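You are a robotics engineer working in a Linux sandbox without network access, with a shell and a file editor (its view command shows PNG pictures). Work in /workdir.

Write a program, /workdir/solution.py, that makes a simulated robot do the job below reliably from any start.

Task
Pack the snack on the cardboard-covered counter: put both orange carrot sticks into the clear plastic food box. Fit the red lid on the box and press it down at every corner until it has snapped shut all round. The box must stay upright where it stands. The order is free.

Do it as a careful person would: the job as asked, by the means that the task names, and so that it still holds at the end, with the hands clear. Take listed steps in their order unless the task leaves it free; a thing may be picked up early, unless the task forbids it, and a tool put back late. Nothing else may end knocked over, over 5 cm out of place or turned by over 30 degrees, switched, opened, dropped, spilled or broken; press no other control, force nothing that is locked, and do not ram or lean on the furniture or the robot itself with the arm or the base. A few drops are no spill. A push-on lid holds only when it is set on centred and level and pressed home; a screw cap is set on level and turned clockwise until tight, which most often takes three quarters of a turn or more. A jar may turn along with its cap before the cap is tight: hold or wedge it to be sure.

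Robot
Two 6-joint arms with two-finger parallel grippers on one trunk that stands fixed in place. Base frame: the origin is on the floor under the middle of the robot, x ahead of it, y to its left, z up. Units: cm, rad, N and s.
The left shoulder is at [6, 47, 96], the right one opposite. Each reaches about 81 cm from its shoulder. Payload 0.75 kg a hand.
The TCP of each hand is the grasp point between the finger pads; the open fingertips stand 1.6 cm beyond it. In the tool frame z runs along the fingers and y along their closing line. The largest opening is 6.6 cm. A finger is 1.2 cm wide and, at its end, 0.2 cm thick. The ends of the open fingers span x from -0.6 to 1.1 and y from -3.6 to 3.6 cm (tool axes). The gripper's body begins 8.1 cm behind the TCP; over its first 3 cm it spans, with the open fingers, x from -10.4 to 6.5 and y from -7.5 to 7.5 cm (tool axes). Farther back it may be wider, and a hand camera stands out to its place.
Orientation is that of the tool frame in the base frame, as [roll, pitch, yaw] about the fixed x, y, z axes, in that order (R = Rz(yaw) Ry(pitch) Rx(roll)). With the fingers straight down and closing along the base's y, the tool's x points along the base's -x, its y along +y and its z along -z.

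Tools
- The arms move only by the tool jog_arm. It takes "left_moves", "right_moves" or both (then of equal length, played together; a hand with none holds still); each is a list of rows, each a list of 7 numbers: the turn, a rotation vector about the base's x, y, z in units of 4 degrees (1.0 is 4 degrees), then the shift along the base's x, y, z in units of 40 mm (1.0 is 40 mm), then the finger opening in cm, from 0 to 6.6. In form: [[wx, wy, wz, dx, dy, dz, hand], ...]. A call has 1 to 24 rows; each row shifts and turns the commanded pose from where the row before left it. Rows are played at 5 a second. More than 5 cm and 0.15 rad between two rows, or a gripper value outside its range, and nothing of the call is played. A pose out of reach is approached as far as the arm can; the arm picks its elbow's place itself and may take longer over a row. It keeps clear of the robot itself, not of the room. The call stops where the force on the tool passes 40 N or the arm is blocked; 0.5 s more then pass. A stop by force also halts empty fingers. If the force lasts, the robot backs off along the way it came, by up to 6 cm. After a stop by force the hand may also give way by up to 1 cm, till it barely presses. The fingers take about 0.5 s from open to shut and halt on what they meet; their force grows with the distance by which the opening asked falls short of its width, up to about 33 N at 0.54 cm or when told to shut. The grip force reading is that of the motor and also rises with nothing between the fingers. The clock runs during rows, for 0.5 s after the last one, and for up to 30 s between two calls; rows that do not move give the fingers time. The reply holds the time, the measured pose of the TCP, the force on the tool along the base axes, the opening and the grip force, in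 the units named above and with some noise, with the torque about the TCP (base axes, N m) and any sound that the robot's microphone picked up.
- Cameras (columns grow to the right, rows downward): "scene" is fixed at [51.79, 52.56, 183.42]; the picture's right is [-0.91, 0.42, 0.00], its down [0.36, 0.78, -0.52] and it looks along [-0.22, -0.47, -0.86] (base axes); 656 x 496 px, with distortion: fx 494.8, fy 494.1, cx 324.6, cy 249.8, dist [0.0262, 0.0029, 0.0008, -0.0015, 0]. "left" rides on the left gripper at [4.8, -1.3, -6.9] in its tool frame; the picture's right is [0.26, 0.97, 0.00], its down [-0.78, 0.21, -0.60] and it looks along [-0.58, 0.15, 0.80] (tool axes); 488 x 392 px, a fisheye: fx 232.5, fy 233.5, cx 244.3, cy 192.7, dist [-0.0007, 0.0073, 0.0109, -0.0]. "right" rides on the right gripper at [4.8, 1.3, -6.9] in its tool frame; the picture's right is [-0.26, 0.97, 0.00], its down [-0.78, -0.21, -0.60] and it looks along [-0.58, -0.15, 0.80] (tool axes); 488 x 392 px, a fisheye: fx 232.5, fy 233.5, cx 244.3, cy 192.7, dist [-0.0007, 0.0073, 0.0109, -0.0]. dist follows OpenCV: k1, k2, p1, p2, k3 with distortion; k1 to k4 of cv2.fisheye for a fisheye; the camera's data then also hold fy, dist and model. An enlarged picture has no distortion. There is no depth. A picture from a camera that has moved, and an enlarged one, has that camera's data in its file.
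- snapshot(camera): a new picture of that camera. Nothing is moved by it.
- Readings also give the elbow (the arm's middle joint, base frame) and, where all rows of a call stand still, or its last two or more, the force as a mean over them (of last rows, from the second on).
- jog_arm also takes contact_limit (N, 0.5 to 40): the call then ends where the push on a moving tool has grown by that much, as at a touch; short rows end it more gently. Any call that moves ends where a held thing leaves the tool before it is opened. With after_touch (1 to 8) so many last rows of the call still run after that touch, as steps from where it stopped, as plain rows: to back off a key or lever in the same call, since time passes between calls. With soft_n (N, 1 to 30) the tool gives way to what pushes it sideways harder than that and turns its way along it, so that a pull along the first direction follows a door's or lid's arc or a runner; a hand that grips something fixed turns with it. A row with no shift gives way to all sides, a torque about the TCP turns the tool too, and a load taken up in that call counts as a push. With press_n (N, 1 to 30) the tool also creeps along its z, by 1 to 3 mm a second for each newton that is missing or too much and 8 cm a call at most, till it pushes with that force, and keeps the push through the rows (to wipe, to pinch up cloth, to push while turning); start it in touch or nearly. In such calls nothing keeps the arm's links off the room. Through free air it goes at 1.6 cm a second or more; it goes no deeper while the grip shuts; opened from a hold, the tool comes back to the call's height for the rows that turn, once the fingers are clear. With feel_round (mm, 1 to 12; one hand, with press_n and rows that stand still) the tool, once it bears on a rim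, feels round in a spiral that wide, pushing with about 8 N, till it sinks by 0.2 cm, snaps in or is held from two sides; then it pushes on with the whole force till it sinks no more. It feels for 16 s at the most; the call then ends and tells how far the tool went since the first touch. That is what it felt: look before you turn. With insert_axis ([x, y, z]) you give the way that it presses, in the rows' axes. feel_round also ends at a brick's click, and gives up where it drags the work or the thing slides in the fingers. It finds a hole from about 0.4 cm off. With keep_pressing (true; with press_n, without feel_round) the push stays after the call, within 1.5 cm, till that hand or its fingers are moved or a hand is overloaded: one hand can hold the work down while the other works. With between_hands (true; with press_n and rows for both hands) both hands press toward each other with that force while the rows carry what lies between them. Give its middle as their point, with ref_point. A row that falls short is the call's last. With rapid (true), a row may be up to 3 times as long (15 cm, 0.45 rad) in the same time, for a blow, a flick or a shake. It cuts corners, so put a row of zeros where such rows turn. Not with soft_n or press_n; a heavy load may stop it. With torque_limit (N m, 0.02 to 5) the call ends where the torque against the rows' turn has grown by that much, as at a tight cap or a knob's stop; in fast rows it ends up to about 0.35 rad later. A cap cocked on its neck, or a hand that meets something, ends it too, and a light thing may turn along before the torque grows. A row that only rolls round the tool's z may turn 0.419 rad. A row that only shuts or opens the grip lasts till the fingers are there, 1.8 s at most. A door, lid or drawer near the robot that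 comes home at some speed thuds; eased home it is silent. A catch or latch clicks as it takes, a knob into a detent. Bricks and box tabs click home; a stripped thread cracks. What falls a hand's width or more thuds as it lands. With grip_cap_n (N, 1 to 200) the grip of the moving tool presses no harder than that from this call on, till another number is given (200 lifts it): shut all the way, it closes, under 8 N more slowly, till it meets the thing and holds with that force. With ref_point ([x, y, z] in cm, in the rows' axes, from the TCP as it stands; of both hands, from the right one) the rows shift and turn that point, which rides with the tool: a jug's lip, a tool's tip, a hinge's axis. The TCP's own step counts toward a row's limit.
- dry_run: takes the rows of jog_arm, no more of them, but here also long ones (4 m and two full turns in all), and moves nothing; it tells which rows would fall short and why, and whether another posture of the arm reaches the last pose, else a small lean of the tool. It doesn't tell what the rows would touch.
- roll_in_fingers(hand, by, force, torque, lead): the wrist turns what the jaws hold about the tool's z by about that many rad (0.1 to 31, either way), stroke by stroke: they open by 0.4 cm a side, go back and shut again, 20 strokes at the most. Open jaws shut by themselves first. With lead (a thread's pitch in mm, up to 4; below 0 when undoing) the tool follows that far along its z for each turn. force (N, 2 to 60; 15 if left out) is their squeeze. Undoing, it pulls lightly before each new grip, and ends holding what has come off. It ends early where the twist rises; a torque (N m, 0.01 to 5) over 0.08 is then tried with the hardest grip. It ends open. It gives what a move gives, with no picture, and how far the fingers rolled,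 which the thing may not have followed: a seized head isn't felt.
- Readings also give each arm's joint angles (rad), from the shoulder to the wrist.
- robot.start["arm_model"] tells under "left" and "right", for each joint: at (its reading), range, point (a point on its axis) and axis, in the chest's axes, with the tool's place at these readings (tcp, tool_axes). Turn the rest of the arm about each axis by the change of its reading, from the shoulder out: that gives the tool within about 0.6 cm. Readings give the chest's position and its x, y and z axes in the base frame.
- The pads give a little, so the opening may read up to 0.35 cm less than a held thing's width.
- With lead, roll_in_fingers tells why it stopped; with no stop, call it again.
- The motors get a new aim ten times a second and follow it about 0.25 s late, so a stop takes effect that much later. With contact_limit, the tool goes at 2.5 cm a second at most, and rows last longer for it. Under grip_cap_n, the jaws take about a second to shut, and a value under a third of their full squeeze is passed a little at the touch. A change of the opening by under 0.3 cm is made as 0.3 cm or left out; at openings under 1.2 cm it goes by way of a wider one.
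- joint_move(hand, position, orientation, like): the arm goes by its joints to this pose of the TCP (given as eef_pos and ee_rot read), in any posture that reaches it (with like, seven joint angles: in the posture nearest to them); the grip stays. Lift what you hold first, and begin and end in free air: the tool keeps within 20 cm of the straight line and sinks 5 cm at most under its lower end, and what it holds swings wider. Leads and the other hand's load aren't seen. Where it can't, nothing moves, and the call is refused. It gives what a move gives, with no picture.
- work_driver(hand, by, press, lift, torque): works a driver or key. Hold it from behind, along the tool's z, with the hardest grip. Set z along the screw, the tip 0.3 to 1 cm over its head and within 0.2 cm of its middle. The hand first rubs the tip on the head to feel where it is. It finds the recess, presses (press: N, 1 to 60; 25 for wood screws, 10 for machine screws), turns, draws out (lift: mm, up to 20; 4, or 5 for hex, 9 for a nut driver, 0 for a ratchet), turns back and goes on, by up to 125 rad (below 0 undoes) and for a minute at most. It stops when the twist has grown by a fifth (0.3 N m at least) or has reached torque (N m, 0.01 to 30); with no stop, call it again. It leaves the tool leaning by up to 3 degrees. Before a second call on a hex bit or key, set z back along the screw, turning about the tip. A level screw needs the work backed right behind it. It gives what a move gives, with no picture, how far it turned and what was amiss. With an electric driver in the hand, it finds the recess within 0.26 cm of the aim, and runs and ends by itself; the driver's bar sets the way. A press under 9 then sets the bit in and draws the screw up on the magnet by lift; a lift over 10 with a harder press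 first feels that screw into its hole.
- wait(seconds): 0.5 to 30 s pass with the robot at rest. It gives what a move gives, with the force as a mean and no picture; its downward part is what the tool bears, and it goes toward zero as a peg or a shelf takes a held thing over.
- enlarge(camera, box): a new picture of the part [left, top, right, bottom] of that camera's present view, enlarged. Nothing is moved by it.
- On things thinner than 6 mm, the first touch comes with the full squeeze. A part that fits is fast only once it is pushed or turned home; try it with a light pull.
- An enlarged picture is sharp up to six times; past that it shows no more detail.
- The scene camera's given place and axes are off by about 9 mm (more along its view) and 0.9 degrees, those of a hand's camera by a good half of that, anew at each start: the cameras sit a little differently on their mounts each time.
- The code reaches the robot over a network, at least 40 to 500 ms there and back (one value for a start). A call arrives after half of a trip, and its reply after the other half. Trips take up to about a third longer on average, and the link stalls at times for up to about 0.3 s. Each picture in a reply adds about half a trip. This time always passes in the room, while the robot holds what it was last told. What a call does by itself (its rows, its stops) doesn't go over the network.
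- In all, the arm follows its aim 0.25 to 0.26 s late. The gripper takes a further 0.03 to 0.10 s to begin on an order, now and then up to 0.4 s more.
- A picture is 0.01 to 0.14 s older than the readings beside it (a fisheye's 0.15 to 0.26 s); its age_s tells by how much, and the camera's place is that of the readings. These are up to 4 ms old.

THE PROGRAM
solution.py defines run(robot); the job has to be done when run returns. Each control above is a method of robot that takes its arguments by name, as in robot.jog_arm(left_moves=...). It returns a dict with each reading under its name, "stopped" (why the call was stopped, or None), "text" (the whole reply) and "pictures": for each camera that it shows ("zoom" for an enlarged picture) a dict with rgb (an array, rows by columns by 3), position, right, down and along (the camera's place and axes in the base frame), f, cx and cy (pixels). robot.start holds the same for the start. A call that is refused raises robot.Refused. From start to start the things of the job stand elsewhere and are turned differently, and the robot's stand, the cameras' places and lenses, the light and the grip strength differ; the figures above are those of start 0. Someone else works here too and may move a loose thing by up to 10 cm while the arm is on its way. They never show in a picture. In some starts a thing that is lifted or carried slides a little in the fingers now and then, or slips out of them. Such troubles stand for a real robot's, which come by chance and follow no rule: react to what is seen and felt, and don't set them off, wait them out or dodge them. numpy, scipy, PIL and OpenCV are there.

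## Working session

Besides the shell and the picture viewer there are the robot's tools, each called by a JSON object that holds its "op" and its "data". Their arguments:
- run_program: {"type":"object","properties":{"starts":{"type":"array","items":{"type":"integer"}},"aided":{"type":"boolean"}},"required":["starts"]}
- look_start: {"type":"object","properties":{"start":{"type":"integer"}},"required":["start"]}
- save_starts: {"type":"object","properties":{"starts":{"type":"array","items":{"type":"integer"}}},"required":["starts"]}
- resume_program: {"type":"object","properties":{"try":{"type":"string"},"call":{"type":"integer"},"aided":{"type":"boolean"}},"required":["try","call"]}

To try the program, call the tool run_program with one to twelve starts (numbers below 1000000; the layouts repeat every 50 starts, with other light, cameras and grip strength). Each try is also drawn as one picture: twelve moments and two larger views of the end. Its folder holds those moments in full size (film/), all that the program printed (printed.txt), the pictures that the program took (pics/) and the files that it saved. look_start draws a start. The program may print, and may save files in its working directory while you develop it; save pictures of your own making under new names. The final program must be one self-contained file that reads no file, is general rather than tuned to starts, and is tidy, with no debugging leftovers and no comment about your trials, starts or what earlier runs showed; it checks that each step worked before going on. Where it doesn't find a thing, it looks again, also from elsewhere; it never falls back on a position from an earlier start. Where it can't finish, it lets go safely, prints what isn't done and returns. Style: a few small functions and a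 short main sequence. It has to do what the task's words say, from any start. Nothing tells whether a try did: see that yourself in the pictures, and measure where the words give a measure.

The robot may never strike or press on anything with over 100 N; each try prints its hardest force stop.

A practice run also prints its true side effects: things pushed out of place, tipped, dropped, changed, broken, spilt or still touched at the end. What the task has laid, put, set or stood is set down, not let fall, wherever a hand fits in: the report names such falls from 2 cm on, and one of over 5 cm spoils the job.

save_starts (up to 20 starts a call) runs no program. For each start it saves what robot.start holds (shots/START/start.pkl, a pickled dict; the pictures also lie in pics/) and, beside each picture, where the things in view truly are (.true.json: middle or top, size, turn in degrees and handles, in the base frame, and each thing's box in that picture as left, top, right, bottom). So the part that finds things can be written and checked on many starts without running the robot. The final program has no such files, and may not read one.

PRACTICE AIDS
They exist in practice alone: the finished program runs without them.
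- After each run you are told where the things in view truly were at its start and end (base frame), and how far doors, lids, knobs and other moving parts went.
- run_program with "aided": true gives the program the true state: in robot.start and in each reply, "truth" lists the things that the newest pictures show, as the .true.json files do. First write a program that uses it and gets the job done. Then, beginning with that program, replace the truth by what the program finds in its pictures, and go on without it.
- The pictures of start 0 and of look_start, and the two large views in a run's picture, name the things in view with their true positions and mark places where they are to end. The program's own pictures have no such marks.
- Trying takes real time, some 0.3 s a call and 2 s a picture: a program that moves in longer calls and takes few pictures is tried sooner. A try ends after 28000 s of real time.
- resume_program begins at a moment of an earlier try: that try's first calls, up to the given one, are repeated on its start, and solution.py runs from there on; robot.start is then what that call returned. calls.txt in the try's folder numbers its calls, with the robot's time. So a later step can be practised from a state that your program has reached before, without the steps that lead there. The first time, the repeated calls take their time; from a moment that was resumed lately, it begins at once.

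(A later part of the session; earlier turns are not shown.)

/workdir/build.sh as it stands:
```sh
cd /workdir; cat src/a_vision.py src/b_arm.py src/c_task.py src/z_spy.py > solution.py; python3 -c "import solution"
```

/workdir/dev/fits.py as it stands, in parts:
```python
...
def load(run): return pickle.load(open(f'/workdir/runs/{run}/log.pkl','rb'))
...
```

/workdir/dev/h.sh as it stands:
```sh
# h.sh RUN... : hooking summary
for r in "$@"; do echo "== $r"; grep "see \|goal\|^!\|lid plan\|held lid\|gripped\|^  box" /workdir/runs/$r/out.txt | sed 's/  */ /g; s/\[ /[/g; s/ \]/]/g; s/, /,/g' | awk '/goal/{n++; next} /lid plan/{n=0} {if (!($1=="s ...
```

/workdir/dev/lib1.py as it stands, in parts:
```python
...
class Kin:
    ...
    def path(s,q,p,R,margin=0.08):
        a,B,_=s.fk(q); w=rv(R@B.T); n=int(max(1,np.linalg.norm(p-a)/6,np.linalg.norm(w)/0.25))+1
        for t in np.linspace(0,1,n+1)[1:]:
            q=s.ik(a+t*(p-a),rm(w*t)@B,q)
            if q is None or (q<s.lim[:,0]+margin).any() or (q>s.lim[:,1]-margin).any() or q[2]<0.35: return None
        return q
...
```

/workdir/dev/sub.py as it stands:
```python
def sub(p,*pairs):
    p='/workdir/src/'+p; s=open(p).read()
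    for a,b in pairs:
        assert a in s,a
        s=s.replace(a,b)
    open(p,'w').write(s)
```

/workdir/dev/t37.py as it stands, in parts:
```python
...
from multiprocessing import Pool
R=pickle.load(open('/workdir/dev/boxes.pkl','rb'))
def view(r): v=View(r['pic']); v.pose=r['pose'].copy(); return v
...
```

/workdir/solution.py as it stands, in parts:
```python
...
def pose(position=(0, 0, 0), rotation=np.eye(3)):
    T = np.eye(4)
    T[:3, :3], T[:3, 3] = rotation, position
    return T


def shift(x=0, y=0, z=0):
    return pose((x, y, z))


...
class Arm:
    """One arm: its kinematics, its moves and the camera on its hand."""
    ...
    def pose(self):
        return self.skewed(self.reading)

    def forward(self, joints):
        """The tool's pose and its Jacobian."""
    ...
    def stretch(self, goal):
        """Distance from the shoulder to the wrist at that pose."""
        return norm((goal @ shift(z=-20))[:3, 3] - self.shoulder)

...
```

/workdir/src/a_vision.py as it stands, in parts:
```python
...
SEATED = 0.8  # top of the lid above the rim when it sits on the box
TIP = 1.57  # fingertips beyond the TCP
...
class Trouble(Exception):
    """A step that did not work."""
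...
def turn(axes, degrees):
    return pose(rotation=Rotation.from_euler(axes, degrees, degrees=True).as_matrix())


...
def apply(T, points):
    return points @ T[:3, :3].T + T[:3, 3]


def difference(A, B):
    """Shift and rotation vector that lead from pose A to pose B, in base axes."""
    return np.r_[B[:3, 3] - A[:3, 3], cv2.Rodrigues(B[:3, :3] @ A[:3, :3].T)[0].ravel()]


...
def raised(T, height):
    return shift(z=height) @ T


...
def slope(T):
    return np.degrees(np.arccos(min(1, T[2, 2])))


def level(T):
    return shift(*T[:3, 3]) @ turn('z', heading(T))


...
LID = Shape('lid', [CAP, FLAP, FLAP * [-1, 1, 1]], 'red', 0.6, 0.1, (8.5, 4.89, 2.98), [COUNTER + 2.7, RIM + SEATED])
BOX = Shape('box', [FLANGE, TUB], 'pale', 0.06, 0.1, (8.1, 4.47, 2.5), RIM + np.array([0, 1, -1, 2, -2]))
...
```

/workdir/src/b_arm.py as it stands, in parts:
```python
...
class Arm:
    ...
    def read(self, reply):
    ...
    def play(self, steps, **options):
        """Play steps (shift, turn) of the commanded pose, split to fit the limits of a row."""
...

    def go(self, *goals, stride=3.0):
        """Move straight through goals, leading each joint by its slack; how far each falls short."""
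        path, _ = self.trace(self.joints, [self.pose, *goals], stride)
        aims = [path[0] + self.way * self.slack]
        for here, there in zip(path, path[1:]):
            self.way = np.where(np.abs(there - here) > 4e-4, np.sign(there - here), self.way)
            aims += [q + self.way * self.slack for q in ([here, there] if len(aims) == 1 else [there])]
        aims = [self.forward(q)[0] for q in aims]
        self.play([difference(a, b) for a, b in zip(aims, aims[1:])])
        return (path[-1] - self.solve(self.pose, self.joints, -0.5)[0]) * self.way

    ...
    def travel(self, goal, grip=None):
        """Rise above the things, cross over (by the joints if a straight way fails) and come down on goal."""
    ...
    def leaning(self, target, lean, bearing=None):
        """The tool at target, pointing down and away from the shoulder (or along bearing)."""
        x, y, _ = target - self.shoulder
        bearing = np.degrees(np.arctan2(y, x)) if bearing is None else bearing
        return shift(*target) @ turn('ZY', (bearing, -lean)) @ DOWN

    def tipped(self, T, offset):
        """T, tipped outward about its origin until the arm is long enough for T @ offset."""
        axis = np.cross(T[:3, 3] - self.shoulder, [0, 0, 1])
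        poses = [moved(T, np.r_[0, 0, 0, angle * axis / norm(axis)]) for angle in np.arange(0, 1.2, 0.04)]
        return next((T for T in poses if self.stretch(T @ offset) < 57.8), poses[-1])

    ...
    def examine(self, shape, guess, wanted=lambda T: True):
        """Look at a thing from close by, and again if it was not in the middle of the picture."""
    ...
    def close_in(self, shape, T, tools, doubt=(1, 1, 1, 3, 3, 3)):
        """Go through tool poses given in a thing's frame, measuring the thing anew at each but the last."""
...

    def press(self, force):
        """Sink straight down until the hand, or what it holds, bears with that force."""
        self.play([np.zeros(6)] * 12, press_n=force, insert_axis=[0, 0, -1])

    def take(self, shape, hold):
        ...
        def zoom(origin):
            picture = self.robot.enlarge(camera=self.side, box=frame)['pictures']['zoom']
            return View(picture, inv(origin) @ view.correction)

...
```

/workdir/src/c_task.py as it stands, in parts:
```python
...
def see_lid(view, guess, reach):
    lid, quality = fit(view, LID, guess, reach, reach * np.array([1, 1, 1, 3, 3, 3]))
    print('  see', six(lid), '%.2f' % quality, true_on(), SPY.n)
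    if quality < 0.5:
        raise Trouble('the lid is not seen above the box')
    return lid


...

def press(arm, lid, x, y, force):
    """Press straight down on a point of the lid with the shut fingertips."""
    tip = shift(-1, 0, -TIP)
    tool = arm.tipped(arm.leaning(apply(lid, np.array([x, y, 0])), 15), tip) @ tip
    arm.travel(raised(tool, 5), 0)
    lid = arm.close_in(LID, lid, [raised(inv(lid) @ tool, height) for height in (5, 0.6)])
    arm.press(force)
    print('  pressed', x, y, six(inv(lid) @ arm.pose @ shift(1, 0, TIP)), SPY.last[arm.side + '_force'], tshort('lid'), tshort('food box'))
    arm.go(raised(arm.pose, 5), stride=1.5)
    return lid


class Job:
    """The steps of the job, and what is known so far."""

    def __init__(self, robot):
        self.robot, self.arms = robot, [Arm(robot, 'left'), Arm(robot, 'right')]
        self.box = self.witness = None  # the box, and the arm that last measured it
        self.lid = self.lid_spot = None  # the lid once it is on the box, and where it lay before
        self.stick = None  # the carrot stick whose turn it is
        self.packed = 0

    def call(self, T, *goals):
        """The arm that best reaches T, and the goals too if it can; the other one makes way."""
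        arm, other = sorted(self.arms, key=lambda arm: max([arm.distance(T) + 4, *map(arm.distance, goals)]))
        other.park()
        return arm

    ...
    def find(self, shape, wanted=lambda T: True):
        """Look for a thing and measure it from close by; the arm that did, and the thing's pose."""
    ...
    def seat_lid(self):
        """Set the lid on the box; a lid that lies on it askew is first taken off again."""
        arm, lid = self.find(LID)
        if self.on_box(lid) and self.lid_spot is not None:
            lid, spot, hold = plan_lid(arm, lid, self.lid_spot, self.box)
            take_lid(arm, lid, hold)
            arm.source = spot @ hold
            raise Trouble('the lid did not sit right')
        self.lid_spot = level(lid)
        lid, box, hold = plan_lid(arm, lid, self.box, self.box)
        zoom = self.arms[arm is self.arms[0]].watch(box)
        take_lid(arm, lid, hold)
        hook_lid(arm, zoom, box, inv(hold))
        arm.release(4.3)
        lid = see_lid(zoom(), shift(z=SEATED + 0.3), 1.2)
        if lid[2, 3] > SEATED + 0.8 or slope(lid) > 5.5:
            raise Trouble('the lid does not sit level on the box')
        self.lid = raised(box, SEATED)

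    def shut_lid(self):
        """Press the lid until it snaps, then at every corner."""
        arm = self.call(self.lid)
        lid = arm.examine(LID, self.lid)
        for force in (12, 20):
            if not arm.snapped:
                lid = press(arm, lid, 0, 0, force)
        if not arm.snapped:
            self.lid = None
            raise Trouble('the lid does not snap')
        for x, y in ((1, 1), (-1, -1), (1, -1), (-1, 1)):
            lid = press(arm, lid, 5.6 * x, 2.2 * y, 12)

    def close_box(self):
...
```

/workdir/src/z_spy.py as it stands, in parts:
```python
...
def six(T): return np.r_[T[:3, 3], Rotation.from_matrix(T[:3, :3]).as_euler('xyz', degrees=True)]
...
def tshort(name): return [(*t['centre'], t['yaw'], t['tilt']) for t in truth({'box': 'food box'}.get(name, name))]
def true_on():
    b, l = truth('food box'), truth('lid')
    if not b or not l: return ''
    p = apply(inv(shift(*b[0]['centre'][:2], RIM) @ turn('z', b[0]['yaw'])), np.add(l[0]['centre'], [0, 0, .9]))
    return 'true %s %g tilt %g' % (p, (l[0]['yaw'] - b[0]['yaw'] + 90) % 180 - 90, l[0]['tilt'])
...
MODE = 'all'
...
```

{"op": "resume_program", "data": {"try": "029_start63", "call": 223, "aided": true}}

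```text
start 63: the program ran to its end; ended at 436 s after 19 calls; force stops 0; side effects: none; picture: runs/036_start63/film.png
truly, at the start (base frame, cm): carrot stick middle [45.1, 15.4, 92.0], turned 32.0 degrees; food box middle [47.5, -9.7, 94.5], turned -20.0 degrees; carrot stick middle [44.2, 24.9, 92.0], turned 99.0 degrees; lid middle [41.0, -27.0, 93.3], turned -90.0 degrees; left door hinge middle [66.8, 42.0, 93.8], slid to -0.0 (shut 0.0, open 0.8); battery pack middle [61.9, 1.0, 94.1], turned -90.0 degrees
truly, at the end (base frame, cm): carrot stick middle [48.5, -11.6, 92.4], turned -19.0 degrees; food box middle [48.3, -11.4, 94.5], turned -20.0 degrees; lid middle [48.3, -11.4, 97.6], turned -20.0 degrees; battery pack middle [61.9, 1.0, 94.1], turned -90.0 degrees; cordless driver trigger middle [73.1, -1.8, 94.1], slid to -0.0 (shut 0.0, open 0.8); cordless driver middle [72.1, -0.8, 94.1], turned -90.0 degrees; driver bit middle [77.5, -9.1, 94.1], turned to -0.0 degrees (shut 0.0, open 360.0); outer right hinge screw middle [64.7, 13.6, 94.6], slid to 0.0 (shut 0.0, open 1.2); quartz offcut middle [72.0, -35.0, 92.5], turned -93.0 degrees; right door hinge middle [66.8, 16.0, 93.8], slid to -0.0 (shut 0.0, open 0.8); inner right hinge screw middle [64.7, 18.4, 94.6], slid to 0.0 (shut 0.0, open 1.2); distance meter measure button middle [89.8, -0.8, 94.4], slid to -0.0 (shut 0.0, open 0.3); laser distance meter middle [90.0, -2.0, 92.8], turned -82.0 degrees; distance meter clear button middle [89.5, 1.7, 94.4], slid to -0.0 (shut 0.0, open 0.3)
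truly, parts that move: left door hinge slides from 0 (shut) to 8 (open) mm: -0 at the start, -0 to -0 on the way, -0 at the end; outer right hinge screw slides from 0 (shut) to 12 (open) mm: 0 at the start, 0 to 0 on the way, 0 at the end; inner right hinge screw slides from 0 (shut) to 12 (open) mm: 0 at the start, 0 to 0 on the way, 0 at the end; right door hinge slides from 0 (shut) to 8 (open) mm: -0 at the start, -0 to -0 on the way, -0 at the end; cordless driver trigger slides from 0 (shut) to 8 (open) mm: -0 at the start, -0 to -0 on the way, -0 at the end; driver bit turns from 0 (shut) to 360 (open) degrees: -0 at the start, -0 to -0 on the way, -0 at the end; distance meter measure button slides from 0 (shut) to 3 (open) mm: -0 at the start, -0 to -0 on the way, -0 at the end; distance meter clear button slides from 0 (shut) to 3 (open) mm: -0 at the start, -0 to -0 on the way, -0 at the end
! lid [ 48.45 -10.69  98.79  -3.42  -5.03 -20.12] true [-0.03  0.09  1.2 ] 0 tilt 4 right
! pressed 0 0 1 true [-0.13  0.06  1.2 ] 0 tilt 4 False [(48.1, -10.6, 94.5, -20.0, 0)]
!  dragged [ 0.06 -0.04 -0.02] true [-0.03  0.09  1.2 ] 0 tilt 4 False [(48.1, -10.7, 94.5, -20.0, 0)]
!  dragged [ 0.8  -0.69 -0.37] true [0.  0.  0.8] 0 tilt 0 False [(48.3, -11.0, 94.5, -20.0, 0)]
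```

```bash
cd /workdir; sh build.sh; python3 - <<'E'
import pickle,glob,numpy as np
from solution import *
rows=[]
for r in sorted(glob.glob('runs/029*')+glob.glob('runs/03[01]*')):
    L=[e for e in pickle.load(open(r+'/log.pkl','rb')) if e[0]=='call']
    for e in L[1:]:
        if e[1]=='jog_arm' and 'press_n' not in e[2]:
            s='left' if 'left_moves' in e[2] else 'right'
            q=e[3][s+'_joint angles']; T=pose(e[3][s+'_eef_pos'],Rotation.from_euler('xyz',e[3][s+'_ee_rot']).as_matrix())
            st=norm((T@shift(z=-20))[:3,3]-np.array([6,47 if s=='left' else -47,0])-[0,0,0]*np.ones(3)-[0,0,0]) 
            rows.append((q[3],norm(e[3][s+'_force'])))
a=np.array(rows)
for lo in np.arange(.5,1.3,.05):
    m=(a[:,0]>=lo)&(a[:,0]<lo+.05)
    if m.any(): print('%.2f n=%d p90 %.0f max %.0f'%(lo,m.sum(),np.percentile(a[m,1],90),a[m,1].max()))
class R: pass
R.start=L[0][3] if 'arm_model' in L[0][3] else pickle.load(open('runs/029_start61/log.pkl','rb'))[0][3]
arm=Arm(R,'left')
for el in (.55,.6,.65,.7,.8,.9,1): print(el, arm.stretch(arm.forward(np.array([.5,.5,el,0,1.3,0]))[0]))
E
```

```text
0.55 n=12 p90 23 max 35
0.60 n=131 p90 36 max 41
0.65 n=118 p90 35 max 39
0.70 n=56 p90 34 max 37
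0.75 n=79 p90 32 max 35
0.80 n=101 p90 32 max 37
0.85 n=91 p90 30 max 34
0.90 n=79 p90 30 max 33
0.95 n=56 p90 28 max 32
1.00 n=49 p90 28 max 31
1.05 n=63 p90 28 max 29
1.10 n=61 p90 26 max 28
1.15 n=47 p90 25 max 26
1.20 n=48 p90 23 max 26
1.25 n=46 p90 23 max 24Traceback (most recent call last):
  File "<stdin>", line 18, in <module>
  File "/workdir/solution.py", line 325, in __init__
    self.calibrate(robot.start['pictures'][side])
                   ~~~~~~~~~~~~~~~~~~~~~~~^^^^^^
KeyError: 'left'
```

```bash
cd /workdir; cat > /tmp/ed.py <<'E'
import sys; sys.path.insert(0,'/workdir/dev')
from sub import sub
sub('b_arm.py',
("def go(self, *goals, stride=3.0):","def go(self, *goals, stride=3.0, **options):"),
("self.play([difference(a, b) for a, b in zip(aims, aims[1:])])","self.play([difference(a, b) for a, b in zip(aims, aims[1:])], **options)"),
('''    def press(self, force):
        """Sink straight down until the hand, or what it holds, bears with that force."""
        self.play([np.zeros(6)] * 12, press_n=force, insert_axis=[0, 0, -1])
''','''    def press(self, force, rub=None):
        """Sink straight down until the hand, or what it holds, bears with that force; then rub along a shift."""
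        before, options = self.joints, dict(press_n=force, insert_axis=[0, 0, -1])
        self.play([np.zeros(6)] * 12, **options)
        self.way = np.where(np.abs(self.joints - before) > 0.004, np.sign(self.joints - before), self.way)
        if rub is not None:
            self.go(shift(*rub) @ self.pose, stride=0.15, **options)
'''))
sub('c_task.py',
('''def press(arm, lid, x, y, force):
    """Press straight down on a point of the lid with the shut fingertips."""
    tip = shift(-1, 0, -TIP)
    tool = arm.tipped(arm.leaning(apply(lid, np.array([x, y, 0])), 15), tip) @ tip
    arm.travel(raised(tool, 5), 0)
    lid = arm.close_in(LID, lid, [raised(inv(lid) @ tool, height) for height in (5, 0.6)])
    arm.press(force)
''','''def press(arm, lid, x, y, force, rub=None):
    """Press down on a point of the lid with the shut fingertips; the lid's pose."""
    tip = shift(-1, 0, -TIP)
    above = arm.tipped(arm.leaning(apply(lid, np.array([x, y, 4.5])), 15), tip) @ tip
    arm.travel(above, 0)
    lid = arm.close_in(LID, lid, [raised(inv(lid) @ above, height) for height in (0, -3.9)])
    arm.press(force, rub)
'''),
('''class Job:
''','''def level_lid(arm, zoom, box):
    """Rub the lid toward where it still rests on the rim, until it has dropped in all round; its pose."""
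    lid = see_lid(zoom(), shift(z=SEATED + 0.3), 1.2)
    for length in (0.7, 0.9, 1.1):
        if 2.3 < slope(lid) < 11:
            rub = length * lid[:3, :2] @ lid[2, :2] / norm(lid[2, :2])
            press(arm, box @ lid, 0, 0, 1.5, box[:2, :3] @ rub)
            lid = see_lid(zoom(), shift(*rub / 2) @ lid, 1.2)
            print('! rubbed', six(lid), true_on(), tshort('food box'))
    if slope(lid) > 2.3 or lid[2, 3] > SEATED + 0.7:
        raise Trouble('the lid does not sit level on the box')
    return box @ level(lid)


class Job:
'''),
('''        lid = see_lid(zoom(), shift(z=SEATED + 0.3), 1.2)
        if lid[2, 3] > SEATED + 0.8 or slope(lid) > 5.5:
            raise Trouble('the lid does not sit level on the box')
        self.lid = raised(box, SEATED)
''','''        self.lid = level_lid(arm, zoom, box)
'''),
('''        for force in (12, 20):
            if not arm.snapped:
                lid = press(arm, lid, 0, 0, force)
        if not arm.snapped:
            self.lid = None
            raise Trouble('the lid does not snap')
        for x, y in ((1, 1), (-1, -1), (1, -1), (-1, 1)):
            lid = press(arm, lid, 5.6 * x, 2.2 * y, 12)
''','''        for force in (12, 20):
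            if not self.snapped():
                lid = press(arm, lid, 0, 0, force)
        for x, y in ((1, 1), (-1, -1), (1, -1), (-1, 1)):
            lid = press(arm, lid, 5.2 * x, 1.8 * y, 8)
        if not self.snapped():
            raise Trouble('the lid does not snap')
'''),
('''    def shut_lid(self):
''','''    def snapped(self):
        return any(arm.snapped for arm in self.arms)

    def shut_lid(self):
'''))
E
python3 /tmp/ed.py; python3 - <<'E'
s=open('/workdir/src/z_spy.py').read()
i=s.index("MODE = ")
s=s[:i]+'''MODE = 'bad'
if MODE != 'all':
    def _pack(self): self.witness, self.box = self.find(BOX); return True
    def _shut(self):
        arm = self.call(self.lid); lid = arm.examine(LID, self.lid)
        for force in (12, 20):
            if not self.snapped(): lid = press(arm, lid, 0, 0, force)
        print('! snapped', self.snapped(), true_on())
        if not self.snapped(): raise Trouble('the lid does not snap')
    Job.pack_stick = _pack; Job.shut_lid = _shut
if MODE == 'bad':
    _hooking = hooking
    def hooking(arm, box):
        way = _hooking(arm, box)
        return way[:3] + [raised(T, 0.25) @ turn('z', 1) for T in way[3:]]
'''
open('/workdir/src/z_spy.py','w').write(s)
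E
sh build.sh; time python3 dev/fake.py 0 | tail -5
```

```text
! the lid is not held properly 145 161.59999999999948
! the lid is not held properly 181 203.99999999999764
! Not done: the carrot sticks are in the box, but the lid is not shut.
! end 191 225.19999999999672
 2.634042978286743
real	0m3.533s
user	0m3.543s
sys	0m0.177s
```

{"op": "run_program", "data": {"starts": [102,103,105,107,113,115,118,121], "aided": true}}

```text
start 102: the program ran to its end; ended at 437 s after 210 calls; force stops 0; side effects: none; picture: runs/037_start102/film.png
truly, at the start (base frame, cm): carrot stick middle [47.3, 23.0, 92.0], turned -162.0 degrees; food box middle [47.1, -8.4, 94.5], turned 79.0 degrees; carrot stick middle [32.9, 23.6, 92.0], turned 142.0 degrees; lid middle [36.0, -27.0, 93.3], turned -90.0 degrees; battery pack middle [56.9, 1.0, 94.1], turned -90.0 degrees; outer right hinge screw middle [59.7, 13.6, 94.6], slid to 0.0 (shut 0.0, open 1.2); inner right hinge screw middle [59.7, 18.4, 94.6], slid to 0.0 (shut 0.0, open 1.2); right door hinge middle [61.8, 16.0, 93.8], slid to -0.0 (shut 0.0, open 0.8)
truly, at the end (base frame, cm): carrot stick middle [47.3, 23.0, 92.0], turned -162.0 degrees; food box middle [45.9, -7.9, 94.5], turned 79.0 degrees; carrot stick middle [32.9, 23.6, 92.0], turned 142.0 degrees; countertop sample middle [43.0, -68.5, 94.5], turned -90.0 degrees; countertop sample middle [42.9, -68.6, 92.5], turned -93.0 degrees
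truly, parts that move: outer right hinge screw slides from 0 (shut) to 12 (open) mm: 0 at the start, 0 to 0 on the way, 0 at the end; inner right hinge screw slides from 0 (shut) to 12 (open) mm: 0 at the start, 0 to 0 on the way, 0 at the end; right door hinge slides from 0 (shut) to 8 (open) mm: -0 at the start, -0 to -0 on the way, -0 at the end; cordless driver trigger slides from 0 (shut) to 8 (open) mm: -0 at the start, -0 to -0 on the way, -0 at the end; driver bit turns from 0 (shut) to 360 (open) degrees: -0 at the start, -0 to -0 on the way, -0 at the end; driver direction switch turns from 0 (shut) to 50 (open) degrees: 0 at the start, 0 to 0 on the way, 0 at the end; left door hinge slides from 0 (shut) to 8 (open) mm: -0 at the start, -0 to -0 on the way, -0 at the end; suction lifter pump slides from 0 (shut) to 12 (open) mm: -0 at the start, -0 to -0 on the way, -0 at the end
! the right arm was stopped: stopped in row 3 (right hand): the held thing left the tool; the commanded pose is now the measured one 33 75.6
! the right camera does not find the lid
! the lid is not held properly 67 147.7
! the lid is not held properly 100 219.5
! the lid is not held properly 134 293.7
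! the right arm was stopped: stopped in row 3 (right hand): the held thing left the tool; the commanded pose is now the measured one
! snapped True true [-0.   0.   0.7] 0 tilt 0
! end 210 437.2

start 103: the program ran to its end; ended at 115 s after 72 calls; force stops 0; side effects: none; picture: runs/037_start103/film.png
truly, at the start (base frame, cm): carrot stick middle [47.3, 17.2, 92.0], turned -112.0 degrees; food box middle [46.3, -1.7, 94.5], turned -55.0 degrees; carrot stick middle [38.3, 16.5, 92.0], turned -16.0 degrees; lid middle [41.0, -22.0, 93.3], turned -90.0 degrees; battery pack middle [61.9, 6.0, 94.1], turned -90.0 degrees; outer right hinge screw middle [64.7, 18.6, 94.6], slid to 0.0 (shut 0.0, open 1.2); inner right hinge screw middle [64.7, 23.4, 94.6], slid to 0.0 (shut 0.0, open 1.2); right door hinge middle [66.8, 21.0, 93.8], slid to -0.0 (shut 0.0, open 0.8)
truly, at the end (base frame, cm): carrot stick middle [47.3, 17.2, 92.0], turned -112.0 degrees; food box middle [45.3, -1.5, 94.5], turned -54.0 degrees; carrot stick middle [38.3, 16.5, 92.0], turned -16.0 degrees; countertop sample middle [48.0, -63.5, 94.5], turned -90.0 degrees; countertop sample middle [48.0, -63.6, 92.5], turned -92.0 degrees
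truly, parts that move: outer right hinge screw slides from 0 (shut) to 12 (open) mm: 0 at the start, 0 to 0 on the way, 0 at the end; inner right hinge screw slides from 0 (shut) to 12 (open) mm: 0 at the start, 0 to 0 on the way, 0 at the end; right door hinge slides from 0 (shut) to 8 (open) mm: -0 at the start, -0 to -0 on the way, -0 at the end; cordless driver trigger slides from 0 (shut) to 8 (open) mm: -0 at the start, -0 to -0 on the way, -0 at the end; driver bit turns from 0 (shut) to 360 (open) degrees: -0 at the start, -0 to -0 on the way, -0 at the end; left door hinge slides from 0 (shut) to 8 (open) mm: -0 at the start, -0 to -0 on the way, -0 at the end
! snapped True true [0.  0.  0.9] 0 tilt 0
! end 72 115.4

start 105: the program ran to its end; ended at 187 s after 122 calls; force stops 0; side effects: none; picture: runs/037_start105/film.png
truly, at the start (base frame, cm): carrot stick middle [35.7, 13.2, 92.0], turned 36.0 degrees; food box middle [45.4, -2.3, 94.5], turned 67.0 degrees; carrot stick middle [35.5, 18.6, 92.0], turned -1.0 degrees; lid middle [36.0, -22.0, 93.3], turned -90.0 degrees; battery pack middle [56.9, 6.0, 94.1], turned -90.0 degrees; right door hinge middle [61.8, 21.0, 93.8], slid to -0.0 (shut 0.0, open 0.8)
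truly, at the end (base frame, cm): carrot stick middle [35.7, 13.2, 92.0], turned 36.0 degrees; food box middle [44.8, -1.0, 94.5], turned 68.0 degrees; carrot stick middle [35.5, 18.6, 92.0], turned -1.0 degrees; countertop sample middle [43.0, -63.5, 94.5], turned -90.0 degrees; countertop sample middle [42.9, -63.6, 92.5], turned -93.0 degrees; countertop sample middle [43.1, -76.1, 94.5], turned -90.0 degrees; countertop sample middle [43.0, -76.2, 92.5], turned -87.0 degrees
truly, parts that move: right door hinge slides from 0 (shut) to 8 (open) mm: -0 at the start, -0 to -0 on the way, -0 at the end; cordless driver trigger slides from 0 (shut) to 8 (open) mm: -0 at the start, -0 to -0 on the way, -0 at the end; driver bit turns from 0 (shut) to 360 (open) degrees: -0 at the start, -0 to -0 on the way, -0 at the end; driver direction switch turns from 0 (shut) to 50 (open) degrees: 0 at the start, 0 to 0 on the way, 0 at the end; outer right hinge screw slides from 0 (shut) to 12 (open) mm: 0 at the start, 0 to 0 on the way, 0 at the end; inner right hinge screw slides from 0 (shut) to 12 (open) mm: 0 at the start, 0 to 0 on the way, 0 at the end; left door hinge slides from 0 (shut) to 8 (open) mm: -0 at the start, -0 to -0 on the way, -0 at the end; distance meter measure button slides from 0 (shut) to 3 (open) mm: -0 at the start, -0 to -0 on the way, -0 at the end
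! the right arm was stopped: stopped in row 4 (right hand): the held thing left the tool; the commanded pose is now the measured one 32 60.9
! rubbed [-0.41 -0.76  1.35 -2.94  2.94  0.68] true [-0.09 -0.04  1.2 ] 0 tilt 4 [(44.8, -1.4, 94.5, 68.0, 0)]
! rubbed [-1.01 -1.14  1.06 -0.16  0.06  1.1 ] true [0.06 0.13 0.9 ] 0 tilt 0 [(44.8, -1.0, 94.5, 68.0, 0)]
! snapped True true [0.06 0.13 0.9 ] 0 tilt 0
! end 122 186.7

start 107: the program ran to its end; ended at 260 s after 150 calls; force stops 0; side effects: none; picture: runs/037_start107/film.png
truly, at the start (base frame, cm): carrot stick middle [32.0, 21.3, 92.0], turned 82.0 degrees; food box middle [37.6, -0.3, 94.5], turned 92.0 degrees; carrot stick middle [37.9, 15.6, 92.0], turned 123.0 degrees; countertop sample middle [43.0, -63.5, 94.5], turned -90.0 degrees; countertop sample middle [43.0, -63.6, 92.5], turned -92.0 degrees; lid middle [36.0, -22.0, 93.3], turned -90.0 degrees; outer right hinge screw middle [59.7, 18.6, 94.6], slid to 0.0 (shut 0.0, open 1.2); battery pack middle [56.9, 6.0, 94.1], turned -90.0 degrees; inner right hinge screw middle [59.7, 23.4, 94.6], slid to 0.0 (shut 0.0, open 1.2); countertop sample middle [43.1, -76.1, 94.5], turned -90.0 degrees; right door hinge middle [61.8, 21.0, 93.8], slid to -0.0 (shut 0.0, open 0.8); countertop sample middle [43.1, -76.2, 92.5], turned -87.0 degrees; quartz offcut middle [67.0, -54.0, 92.5], turned -87.0 degrees
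truly, at the end (base frame, cm): carrot stick middle [32.0, 21.3, 92.0], turned 82.0 degrees; food box middle [36.7, 0.3, 94.5], turned 93.0 degrees; carrot stick middle [37.9, 15.6, 92.0], turned 123.0 degrees; countertop sample middle [43.0, -63.5, 94.5], turned -90.0 degrees; countertop sample middle [43.0, -63.6, 92.5], turned -92.0 degrees; countertop sample middle [43.1, -76.1, 94.5], turned -90.0 degrees; countertop sample middle [43.1, -76.2, 92.5], turned -87.0 degrees
truly, parts that move: outer right hinge screw slides from 0 (shut) to 12 (open) mm: 0 at the start, 0 to 0 on the way, 0 at the end; inner right hinge screw slides from 0 (shut) to 12 (open) mm: 0 at the start, 0 to 0 on the way, 0 at the end; right door hinge slides from 0 (shut) to 8 (open) mm: -0 at the start, -0 to -0 on the way, -0 at the end; cordless driver trigger slides from 0 (shut) to 8 (open) mm: -0 at the start, -0 to -0 on the way, -0 at the end; driver bit turns from 0 (shut) to 360 (open) degrees: -0 at the start, -0 to -0 on the way, -0 at the end; driver direction switch turns from 0 (shut) to 50 (open) degrees: 0 at the start, 0 to 0 on the way, 0 at the end
! the lid is not held properly 34 69.9
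! the right arm was stopped: stopped in row 3 (right hand): the held thing left the tool; the commanded pose is now the measured one
! the right arm was stopped: stopped in row 7 (right hand): the held thing left the tool; the commanded pose is now the measured one 70 137.2
! rubbed [-0.4  -0.82  0.88 -0.76  0.18  1.23] true [ 0.1  -0.01  0.9 ] 0 tilt 0 [(36.7, 0.2, 94.5, 93.0, 0)]
! snapped True true [0.  0.  0.7] 0 tilt 0
! end 150 260.4

start 113: the program ran to its end; ended at 150 s after 77 calls; force stops 0; side effects: none; picture: runs/037_start113/film.png
truly, at the start (base frame, cm): carrot stick middle [45.1, 15.4, 92.0], turned 32.0 degrees; food box middle [47.5, -9.7, 94.5], turned -20.0 degrees; carrot stick middle [44.2, 24.9, 92.0], turned 99.0 degrees; lid middle [41.0, -27.0, 93.3], turned -90.0 degrees; battery pack middle [61.9, 1.0, 94.1], turned -90.0 degrees; outer right hinge screw middle [64.7, 13.6, 94.6], slid to 0.0 (shut 0.0, open 1.2); inner right hinge screw middle [64.7, 18.4, 94.6], slid to 0.0 (shut 0.0, open 1.2)
truly, at the end (base frame, cm): carrot stick middle [45.1, 15.4, 92.0], turned 32.0 degrees; food box middle [48.0, -10.6, 94.5], turned -20.0 degrees; carrot stick middle [44.2, 24.9, 92.0], turned 99.0 degrees; countertop sample middle [48.0, -68.5, 94.5], turned -90.0 degrees; countertop sample middle [47.9, -68.6, 92.5], turned -93.0 degrees
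truly, parts that move: outer right hinge screw slides from 0 (shut) to 12 (open) mm: 0 at the start, 0 to 0 on the way, 0 at the end; inner right hinge screw slides from 0 (shut) to 12 (open) mm: 0 at the start, 0 to 0 on the way, 0 at the end; cordless driver trigger slides from 0 (shut) to 8 (open) mm: -0 at the start, -0 to -0 on the way, -0 at the end; driver bit turns from 0 (shut) to 360 (open) degrees: -0 at the start, -0 to -0 on the way, -0 at the end; right door hinge slides from 0 (shut) to 8 (open) mm: -0 at the start, -0 to -0 on the way, -0 at the end; distance meter measure button slides from 0 (shut) to 3 (open) mm: -0 at the start, -0 to -0 on the way, -0 at the end; distance meter clear button slides from 0 (shut) to 3 (open) mm: -0 at the start, -0 to -0 on the way, -0 at the end
! snapped True true [ 0.  -0.   0.7] 0 tilt 0
! end 77 149.5

start 115: the program ran to its end; ended at 144 s after 86 calls; force stops 0; side effects: none; picture: runs/037_start115/film.png
truly, at the start (base frame, cm): carrot stick middle [26.7, 19.7, 92.0], turned 76.0 degrees; food box middle [42.1, 1.2, 94.5], turned 85.0 degrees; carrot stick middle [43.7, 18.6, 92.0], turned 54.0 degrees; lid middle [31.0, -22.0, 93.3], turned -90.0 degrees; battery pack middle [51.9, 6.0, 94.1], turned -90.0 degrees; outer right hinge screw middle [54.7, 18.6, 94.6], slid to 0.0 (shut 0.0, open 1.2); right door hinge middle [56.8, 21.0, 93.8], slid to -0.0 (shut 0.0, open 0.8); cordless driver trigger middle [63.1, 3.2, 94.1], slid to -0.0 (shut 0.0, open 0.8); cordless driver middle [62.2, 4.2, 94.1], turned -90.0 degrees
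truly, at the end (base frame, cm): carrot stick middle [26.7, 19.7, 92.0], turned 76.0 degrees; food box middle [40.4, 1.3, 94.5], turned 86.0 degrees; carrot stick middle [43.7, 18.6, 92.0], turned 54.0 degrees; countertop sample middle [38.0, -63.5, 94.5], turned -90.0 degrees; countertop sample middle [37.9, -63.6, 92.5], turned -93.0 degrees; countertop sample middle [38.1, -76.1, 94.5], turned -90.0 degrees; countertop sample middle [38.0, -76.2, 92.5], turned -87.0 degrees
truly, parts that move: outer right hinge screw slides from 0 (shut) to 12 (open) mm: 0 at the start, 0 to 0 on the way, 0 at the end; right door hinge slides from 0 (shut) to 8 (open) mm: -0 at the start, -0 to -0 on the way, -0 at the end; cordless driver trigger slides from 0 (shut) to 8 (open) mm: -0 at the start, -0 to -0 on the way, -0 at the end; left door hinge slides from 0 (shut) to 8 (open) mm: -0 at the start, -0 to -0 on the way, -0 at the end; driver bit turns from 0 (shut) to 360 (open) degrees: -0 at the start, -0 to -0 on the way, -0 at the end; driver direction switch turns from 0 (shut) to 50 (open) degrees: 0 at the start, 0 to 0 on the way, 0 at the end; inner right hinge screw slides from 0 (shut) to 12 (open) mm: 0 at the start, 0 to 0 on the way, 0 at the end; distance meter clear button slides from 0 (shut) to 3 (open) mm: -0 at the start, -0 to -0 on the way, -0 at the end
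! rubbed [-0.5  -0.97  1.32 -3.52 -2.53  1.11] true [0.1  0.01 1.2 ] 0 tilt 4 [(41.0, 1.7, 94.5, 86.0, 0)]
! rubbed [ 0.19 -1.6   0.93 -0.73  0.18  1.15] true [0.  0.  0.9] 0 tilt 0 [(40.4, 1.3, 94.5, 86.0, 0)]
! snapped True true [0.  0.  0.9] 0 tilt 0
! end 86 143.9

start 118: the program ran to its end; ended at 280 s after 173 calls; force stops 0; side effects: none; picture: runs/037_start118/film.png
truly, at the start (base frame, cm): carrot stick middle [40.5, 29.0, 92.0], turned -76.0 degrees; food box middle [33.5, -3.0, 94.5], turned 139.0 degrees; carrot stick middle [44.8, 18.3, 92.0], turned 168.0 degrees; lid middle [31.0, -22.0, 93.3], turned -90.0 degrees; battery pack middle [51.9, 6.0, 94.1], turned -90.0 degrees; outer right hinge screw middle [54.7, 18.6, 94.6], slid to 0.0 (shut 0.0, open 1.2); inner right hinge screw middle [54.7, 23.4, 94.6], slid to 0.0 (shut 0.0, open 1.2); right door hinge middle [56.8, 21.0, 93.8], slid to -0.0 (shut 0.0, open 0.8); cordless driver trigger middle [63.1, 3.2, 94.1], slid to -0.0 (shut 0.0, open 0.8); cordless driver middle [62.2, 4.3, 94.1], turned -90.0 degrees
truly, at the end (base frame, cm): carrot stick middle [40.5, 29.0, 92.0], turned -76.0 degrees; food box middle [31.1, -4.2, 94.5], turned 145.0 degrees; carrot stick middle [44.8, 18.3, 92.0], turned 168.0 degrees; countertop sample middle [38.0, -63.5, 94.5], turned -90.0 degrees; countertop sample middle [38.0, -63.6, 92.5], turned -92.0 degrees; countertop sample middle [38.1, -76.1, 94.5], turned -90.0 degrees; countertop sample middle [38.1, -76.2, 92.5], turned -87.0 degrees
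truly, parts that move: outer right hinge screw slides from 0 (shut) to 12 (open) mm: 0 at the start, 0 to 0 on the way, 0 at the end; inner right hinge screw slides from 0 (shut) to 12 (open) mm: 0 at the start, 0 to 0 on the way, 0 at the end; right door hinge slides from 0 (shut) to 8 (open) mm: -0 at the start, -0 to -0 on the way, -0 at the end; cordless driver trigger slides from 0 (shut) to 8 (open) mm: -0 at the start, -0 to -0 on the way, -0 at the end; driver bit turns from 0 (shut) to 360 (open) degrees: -0 at the start, -0 to -0 on the way, -0 at the end; left door hinge slides from 0 (shut) to 8 (open) mm: -0 at the start, -0 to -0 on the way, -0 at the end; driver direction switch turns from 0 (shut) to 50 (open) degrees: 0 at the start, 0 to 0 on the way, 0 at the end
! the lid is not held properly 33 62.4
! the right arm was stopped: stopped in row 3 (right hand): the held thing left the tool; the commanded pose is now the measured one
! the lid has caught on the box 87 142.6
! snapped True true [0.  0.  0.7] 0 tilt 0
! end 173 279.7

start 121: the program ran to its end; ended at 127 s after 76 calls; force stops 0; side effects: none; picture: runs/037_start121/film.png
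truly, at the start (base frame, cm): carrot stick middle [44.9, 22.3, 92.0], turned -129.0 degrees; food box middle [39.2, 2.8, 94.5], turned -27.0 degrees; carrot stick middle [36.8, 17.0, 92.0], turned -79.0 degrees; lid middle [36.0, -22.0, 93.3], turned -90.0 degrees; battery pack middle [56.9, 6.0, 94.1], turned -90.0 degrees; right door hinge middle [61.8, 21.0, 93.8], slid to -0.0 (shut 0.0, open 0.8)
truly, at the end (base frame, cm): carrot stick middle [44.9, 22.3, 92.0], turned -129.0 degrees; food box middle [39.3, 1.8, 94.5], turned -26.0 degrees; carrot stick middle [36.8, 17.0, 92.0], turned -79.0 degrees; countertop sample middle [43.0, -63.5, 94.5], turned -90.0 degrees; countertop sample middle [42.9, -63.6, 92.5], turned -93.0 degrees; countertop sample middle [43.1, -76.1, 94.5], turned -90.0 degrees; countertop sample middle [43.0, -76.2, 92.5], turned -87.0 degrees
truly, parts that move: right door hinge slides from 0 (shut) to 8 (open) mm: -0 at the start, -0 to -0 on the way, -0 at the end; cordless driver trigger slides from 0 (shut) to 8 (open) mm: -0 at the start, -0 to -0 on the way, -0 at the end; driver bit turns from 0 (shut) to 360 (open) degrees: -0 at the start, -0 to -0 on the way, -0 at the end; outer right hinge screw slides from 0 (shut) to 12 (open) mm: 0 at the start, 0 to 0 on the way, 0 at the end; inner right hinge screw slides from 0 (shut) to 12 (open) mm: 0 at the start, 0 to 0 on the way, 0 at the end; left door hinge slides from 0 (shut) to 8 (open) mm: -0 at the start, -0 to -0 on the way, -0 at the end
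! rubbed [ 0.61 -1.03  0.9   0.7  -0.51  0.82] true [ 0.  -0.   0.9] -1 tilt 0 [(39.3, 1.8, 94.5, -26.0, 0)]
! snapped True true [ 0.  -0.   0.9] -1 tilt 0
! end 76 127.2
```

```bash
cd /workdir; for s in 102 105 107 118; do echo == $s; grep "close lid\|gripped\|^!\|found\|lid plan" runs/037_start$s/out.txt | sed 's/  */ /g' | cut -c1-150 | head -42; done
```

```text
== 102
 found [46.45 -8.3 96.86 0. 0. 81.9 ] [(47.1, -8.4, 94.5, 79.0, 0)] skew [-0.34 4.84 0.03]
 found [ 36.16 -27.11 94.26 0. -0. 92.69] [(36.0, -27.0, 93.3, -90.0, 0)] skew [-0.08 1.41 0.05]
 lid plan 0 0 180 [180, 180] True
 close lid [ 35.98 -25.75 94.63 -0.03 -0.81 -86.75] 0.90 [(36.0, -27.0, 93.3, -90.0, 0)]
 close lid [ 36.02 -25.87 94.61 -0.27 -0.85 -86.43] 0.86 [(36.0, -27.0, 93.3, -90.0, 0)]
 close lid [ 36.01 -25.91 94.62 -0.38 -0.92 -86.33] 0.85 [(36.0, -27.0, 93.3, -90.0, 0)]
 gripped 1.92 94.44 [(36.1, -27.0, 93.4, -90.0, 2)]
! the right arm was stopped: stopped in row 3 (right hand): the held thing left the tool; the commanded pose is now the measured one 33 75.6
! the right camera does not find the lid
 found [ 43.31 -26.5 93.57 0. 0. 92.61] [(42.3, -26.6, 92.3, -90.0, 180)] skew [ 1.6 -3.91 0.1 ]
 lid plan 0 0 180 [180, 180] True
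 close lid [ 42.41 -25.68 94.8 2.99 -0.22 -87.12] 0.66 [(42.3, -26.6, 92.3, -90.0, 180)]
 close lid [ 42.13 -26.13 94.58 2.18 -0.12 -86.91] 0.68 [(42.3, -26.6, 92.3, -90.0, 180)]
 close lid [ 42.02 -26.21 94.44 2.09 -0.14 -86.9 ] 0.69 [(42.3, -26.6, 92.3, -90.0, 180)]
 gripped 0.0 94.16 [(43.5, -26.7, 92.3, -91.0, 180)]
! the lid is not held properly 67 147.7
 found [ 45.62 -26.49 94.44 0. 0. 92.29] [(43.5, -26.7, 92.3, -91.0, 180)] skew [ 1.52 -8.71 0.62]
 lid plan 0 0 180 [180, 180] True
 close lid [ 44.09 -25.84 95.48 7.6 -0.62 -87.77] 0.71 [(43.5, -26.7, 92.3, -91.0, 180)]
 close lid [ 43.42 -26.21 95.09 6.92 -0.32 -87.02] 0.60 [(43.5, -26.7, 92.3, -91.0, 180)]
 close lid [ 43.2 -26.3 94.92 6.89 -0.31 -87.04] 0.67 [(43.5, -26.7, 92.3, -91.0, 180)]
 gripped 0.0 94.18 [(40.1, -26.6, 95.7, -90.0, 48)]
! the lid is not held properly 100 219.5
 found [ 37.27 -26.69 94.21 0. 0. 93.76] [(37.3, -26.6, 93.3, -90.0, 0)] skew [-0.1 2.08 1.35]
 lid plan 0 0 180 [180, 180] True
 close lid [ 37.18 -25.06 94.51 -0.71 -0.87 -85.72] 0.88 [(37.3, -26.6, 93.3, -90.0, 0)]
 close lid [ 37.32 -25.29 94.53 -1.01 -0.89 -85.37] 0.87 [(37.3, -26.6, 93.3, -90.0, 0)]
 close lid [ 37.31 -25.37 94.53 -1.07 -0.94 -85.35] 0.84 [(37.3, -26.6, 93.3, -90.0, 0)]
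 gripped 1.92 94.62 [(37.6, -26.6, 93.5, -91.0, 3)]
! the lid is not held properly 134 293.7
! the right arm was stopped: stopped in row 3 (right hand): the held thing left the tool; the commanded pose is now the measured one
 found [ 37.86 -26.7 94.22 0. 0. 90.56] [(37.9, -26.6, 93.3, -93.0, 0)] skew [-0.14 2.03 1.35]
 lid plan 0 0 180 [180, 180] True
 close lid [ 37.83 -25.08 94.5 -0.69 -0.99 -88.73] 0.89 [(37.9, -26.6, 93.3, -93.0, 0)]
 close lid [ 37.96 -25.31 94.54 -0.98 -1.02 -88.45] 0.84 [(37.9, -26.6, 93.3, -93.0, 0)]
 close lid [ 37.94 -25.38 94.53 -1.08 -1.11 -88.47] 0.84 [(37.9, -26.6, 93.3, -93.0, 0)]
 gripped 1.92 94.51 [(38.1, -26.6, 93.4, -94.0, 2)]
 close lid [ 46.09 -7.71 98.49 0.61 -1.03 -97.97] 0.76 [(46.0, -7.8, 97.6, -101.0, 0)]
! snapped True true [-0. 0. 0.7] 0 tilt 0
! end 210 437.2
== 105
 found [45.11 -3.19 97.16 0. 0. 66.78] [(45.4, -2.3, 94.5, 67.0, 0)] skew [-2.26 -3.4 0.04]
 found [ 35.68 -22.66 94.59 0. 0. 89.1 ] [(36.0, -22.0, 93.3, -90.0, 0)] skew [-3.32 -3.79 0.1 ]
 lid plan 0 2 180 [180, 180] True
 close lid [ 36.5 -25.09 93.58 0.49 -2.2 -94.5 ] 0.91 [(36.0, -22.0, 93.3, -90.0, 0)]
 close lid [ 36.63 -24.72 93.76 0.79 -1.88 -95.26] 0.86 [(36.0, -22.0, 93.3, -90.0, 0)]
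 close lid [ 36.61 -24.62 93.81 0.82 -1.79 -95.4 ] 0.89 [(36.0, -22.0, 93.3, -90.0, 0)]
 gripped 1.91 93.56 [(36.1, -22.0, 93.4, -90.0, 1)]
! the right arm was stopped: stopped in row 4 (right hand): the held thing left the tool; the commanded pose is now the measured one 32 60.9
 found [ 33.99 -25.22 94.62 0. 0. 76.06] [(34.2, -24.6, 93.3, -103.0, 0)] skew [-3.65 -4.18 0.12]
 lid plan 0 2 180 [180, 180] True
 close lid [ 34.26 -27.65 93.87 1.38 -2.8 -107.77] 0.91 [(34.2, -24.6, 93.3, -103.0, 0)]
 close lid [ 34.41 -27.2 93.83 1.53 -2.14 -108.28] 0.87 [(34.2, -24.6, 93.3, -103.0, 0)]
 close lid [ 34.37 -27.13 93.86 1.52 -2.14 -108.49] 0.88 [(34.2, -24.6, 93.3, -103.0, 0)]
 gripped 1.91 93.69 [(34.3, -24.6, 93.4, -103.0, 0)]
 close lid [ 45.33 -2.73 98.97 -6.33 0.18 -112.81] 0.77 [(45.1, -1.7, 98.0, -112.0, 7)]
! rubbed [-0.41 -0.76 1.35 -2.94 2.94 0.68] true [-0.09 -0.04 1.2 ] 0 tilt 4 [(44.8, -1.4, 94.5, 68.0, 0)]
 close lid [ 44.91 -2.56 98.87 -2.28 2.03 -112.8 ] 0.75 [(44.8, -1.5, 97.9, -112.0, 4)]
! rubbed [-1.01 -1.14 1.06 -0.16 0.06 1.1 ] true [0.06 0.13 0.9 ] 0 tilt 0 [(44.8, -1.0, 94.5, 68.0, 0)]
! snapped True true [0.06 0.13 0.9 ] 0 tilt 0
! end 122 186.7
== 107
 found [36.37 -0.37 97.1 0. 0. 91.83] [(37.6, -0.3, 94.5, 92.0, 0)] skew [-2.46 5.26 -0.01]
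 found [ 35.41 -21.84 93.96 0. 0. 90.77] [(36.0, -22.0, 93.3, -90.0, 0)] skew [-0.54 4.06 -0.02]
 lid plan 0 0 180 [180, 180] True
 close lid [ 35.25 -20.66 93.58 -2.94 -0.47 -87.1 ] 0.97 [(36.0, -22.0, 93.3, -90.0, 0)]
 close lid [ 35.39 -20.84 93.76 -3.3 -0.37 -86.83] 0.88 [(36.0, -22.0, 93.3, -90.0, 0)]
 close lid [ 35.4 -20.89 93.77 -3.42 -0.4 -86.78] 0.86 [(36.0, -22.0, 93.3, -90.0, 0)]
 gripped 1.93 93.95 [(36.2, -22.0, 93.4, -90.0, 1)]
! the lid is not held properly 34 69.9
! the right arm was stopped: stopped in row 3 (right hand): the held thing left the tool; the commanded pose is now the measured one
 found [ 36.61 -21.99 93.99 0. 0. 91.56] [(37.0, -22.1, 93.3, -89.0, 0)] skew [-0.65 3.6 -0.02]
 lid plan 0 0 180 [180, 180] True
 close lid [ 36.3 -20.73 93.72 -2.52 -0.54 -86.39] 0.97 [(37.0, -22.1, 93.3, -89.0, 0)]
 close lid [ 36.41 -20.89 93.81 -2.86 -0.49 -86.14] 0.87 [(37.0, -22.1, 93.3, -89.0, 0)]
 close lid [ 36.43 -20.96 93.84 -2.96 -0.52 -86.08] 0.86 [(37.0, -22.1, 93.3, -89.0, 0)]
 gripped 1.93 93.91 [(37.1, -22.1, 93.4, -89.0, 1)]
! the right arm was stopped: stopped in row 7 (right hand): the held thing left the tool; the commanded pose is now the measured one 70 137.2
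 found [ 35.71 -11.88 96.75 -0.91 -19.68 81.56] [(36.2, -12.4, 96.2, -98.0, 20)] skew [0.58 3.39 0.06]
 lid plan 0 0 180 [180, 180] True
 close lid [ 35.37 -11.29 96.52 -1.76 20.38 -96.66] 0.95 [(36.2, -12.4, 96.2, -98.0, 20)]
 close lid [ 35.44 -11.46 96.66 -2.1 20.24 -96.68] 0.83 [(36.2, -12.4, 96.2, -98.0, 20)]
 close lid [ 35.44 -11.57 96.69 -2.22 20.14 -96.75] 0.80 [(36.2, -12.4, 96.2, -98.0, 20)]
 gripped 1.93 96.83 [(36.4, -12.4, 96.2, -98.0, 20)]
 close lid [ 36.9 0.92 98.76 -7.48 1.66 -86.08] 0.84 [(37.1, 0.2, 98.0, -87.0, 7)]
! rubbed [-0.4 -0.82 0.88 -0.76 0.18 1.23] true [ 0.1 -0.01 0.9 ] 0 tilt 0 [(36.7, 0.2, 94.5, 93.0, 0)]
 close lid [ 36.97 0.34 98.15 0.11 0.44 -86.9 ] 0.74 [(36.7, 0.3, 97.6, -87.0, 0)]
! snapped True true [0. 0. 0.7] 0 tilt 0
! end 150 260.4
== 118
 found [ 32.94 -2.42 97.5 0. 0. 140.08] [(33.5, -3.0, 94.5, 139.0, 0)] skew [-2.07 1.62 -0.03]
 found [ 30.42 -21.95 93.98 0. 0. 91.25] [(31.0, -22.0, 93.3, -90.0, 0)] skew [-2.81 2.81 -0.05]
 lid plan 0 0 180 [180, 180] True
 close lid [ 29.67 -20.74 93.39 -3.89 -2.08 -86.99] 0.95 [(31.0, -22.0, 93.3, -90.0, 0)]
 close lid [ 29.83 -20.85 93.65 -4.18 -1.98 -86.62] 0.82 [(31.0, -22.0, 93.3, -90.0, 0)]
 close lid [ 29.85 -20.89 93.68 -4.2 -2.03 -86.57] 0.81 [(31.0, -22.0, 93.3, -90.0, 0)]
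 gripped 1.93 93.85 [(31.0, -22.0, 93.4, -90.0, 0)]
! the lid is not held properly 33 62.4
! the right arm was stopped: stopped in row 3 (right hand): the held thing left the tool; the commanded pose is now the measured one
 found [ 31.11 -21.87 93.97 -0. 0. 91.56] [(31.8, -21.9, 93.3, -90.0, 0)] skew [-2.78 3.28 -0.05]
 lid plan 0 0 180 [180, 180] True
 close lid [ 30.39 -20.68 93.3 -4.4 -2.06 -86.76] 0.90 [(31.8, -21.9, 93.3, -90.0, 0)]
 close lid [ 30.65 -20.72 93.58 -4.65 -1.93 -86.38] 0.83 [(31.8, -21.9, 93.3, -90.0, 0)]
 close lid [ 30.67 -20.79 93.67 -4.67 -1.96 -86.34] 0.80 [(31.8, -21.9, 93.3, -90.0, 0)]
 gripped 1.92 93.91 [(32.0, -21.9, 93.4, -90.0, 1)]
! the lid has caught on the box 87 142.6
 found [ 31.42 -21.5 94. 0. 0. 97.94] [(32.2, -21.5, 93.3, -84.0, 0)] skew [-2.82 3.62 0.12]
 lid plan 0 0 180 [180, 180] True
 close lid [ 30.65 -20.25 93.18 -4.74 -1.7 -80.15] 0.96 [(32.2, -21.5, 93.3, -84.0, 0)]
 close lid [ 30.92 -20.33 93.55 -5.03 -1.52 -79.8 ] 0.81 [(32.2, -21.5, 93.3, -84.0, 0)]
 close lid [ 30.96 -20.37 93.6 -5.17 -1.56 -79.73] 0.80 [(32.2, -21.5, 93.3, -84.0, 0)]
 gripped 1.92 94.05 [(32.4, -21.5, 93.4, -84.0, 2)]
 close lid [ 30.42 -3.61 98.71 -2.68 0.73 -33.35] 0.76 [(31.1, -4.2, 97.6, -35.0, 0)]
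! snapped True true [0. 0. 0.7] 0 tilt 0
! end 173 279.7
```

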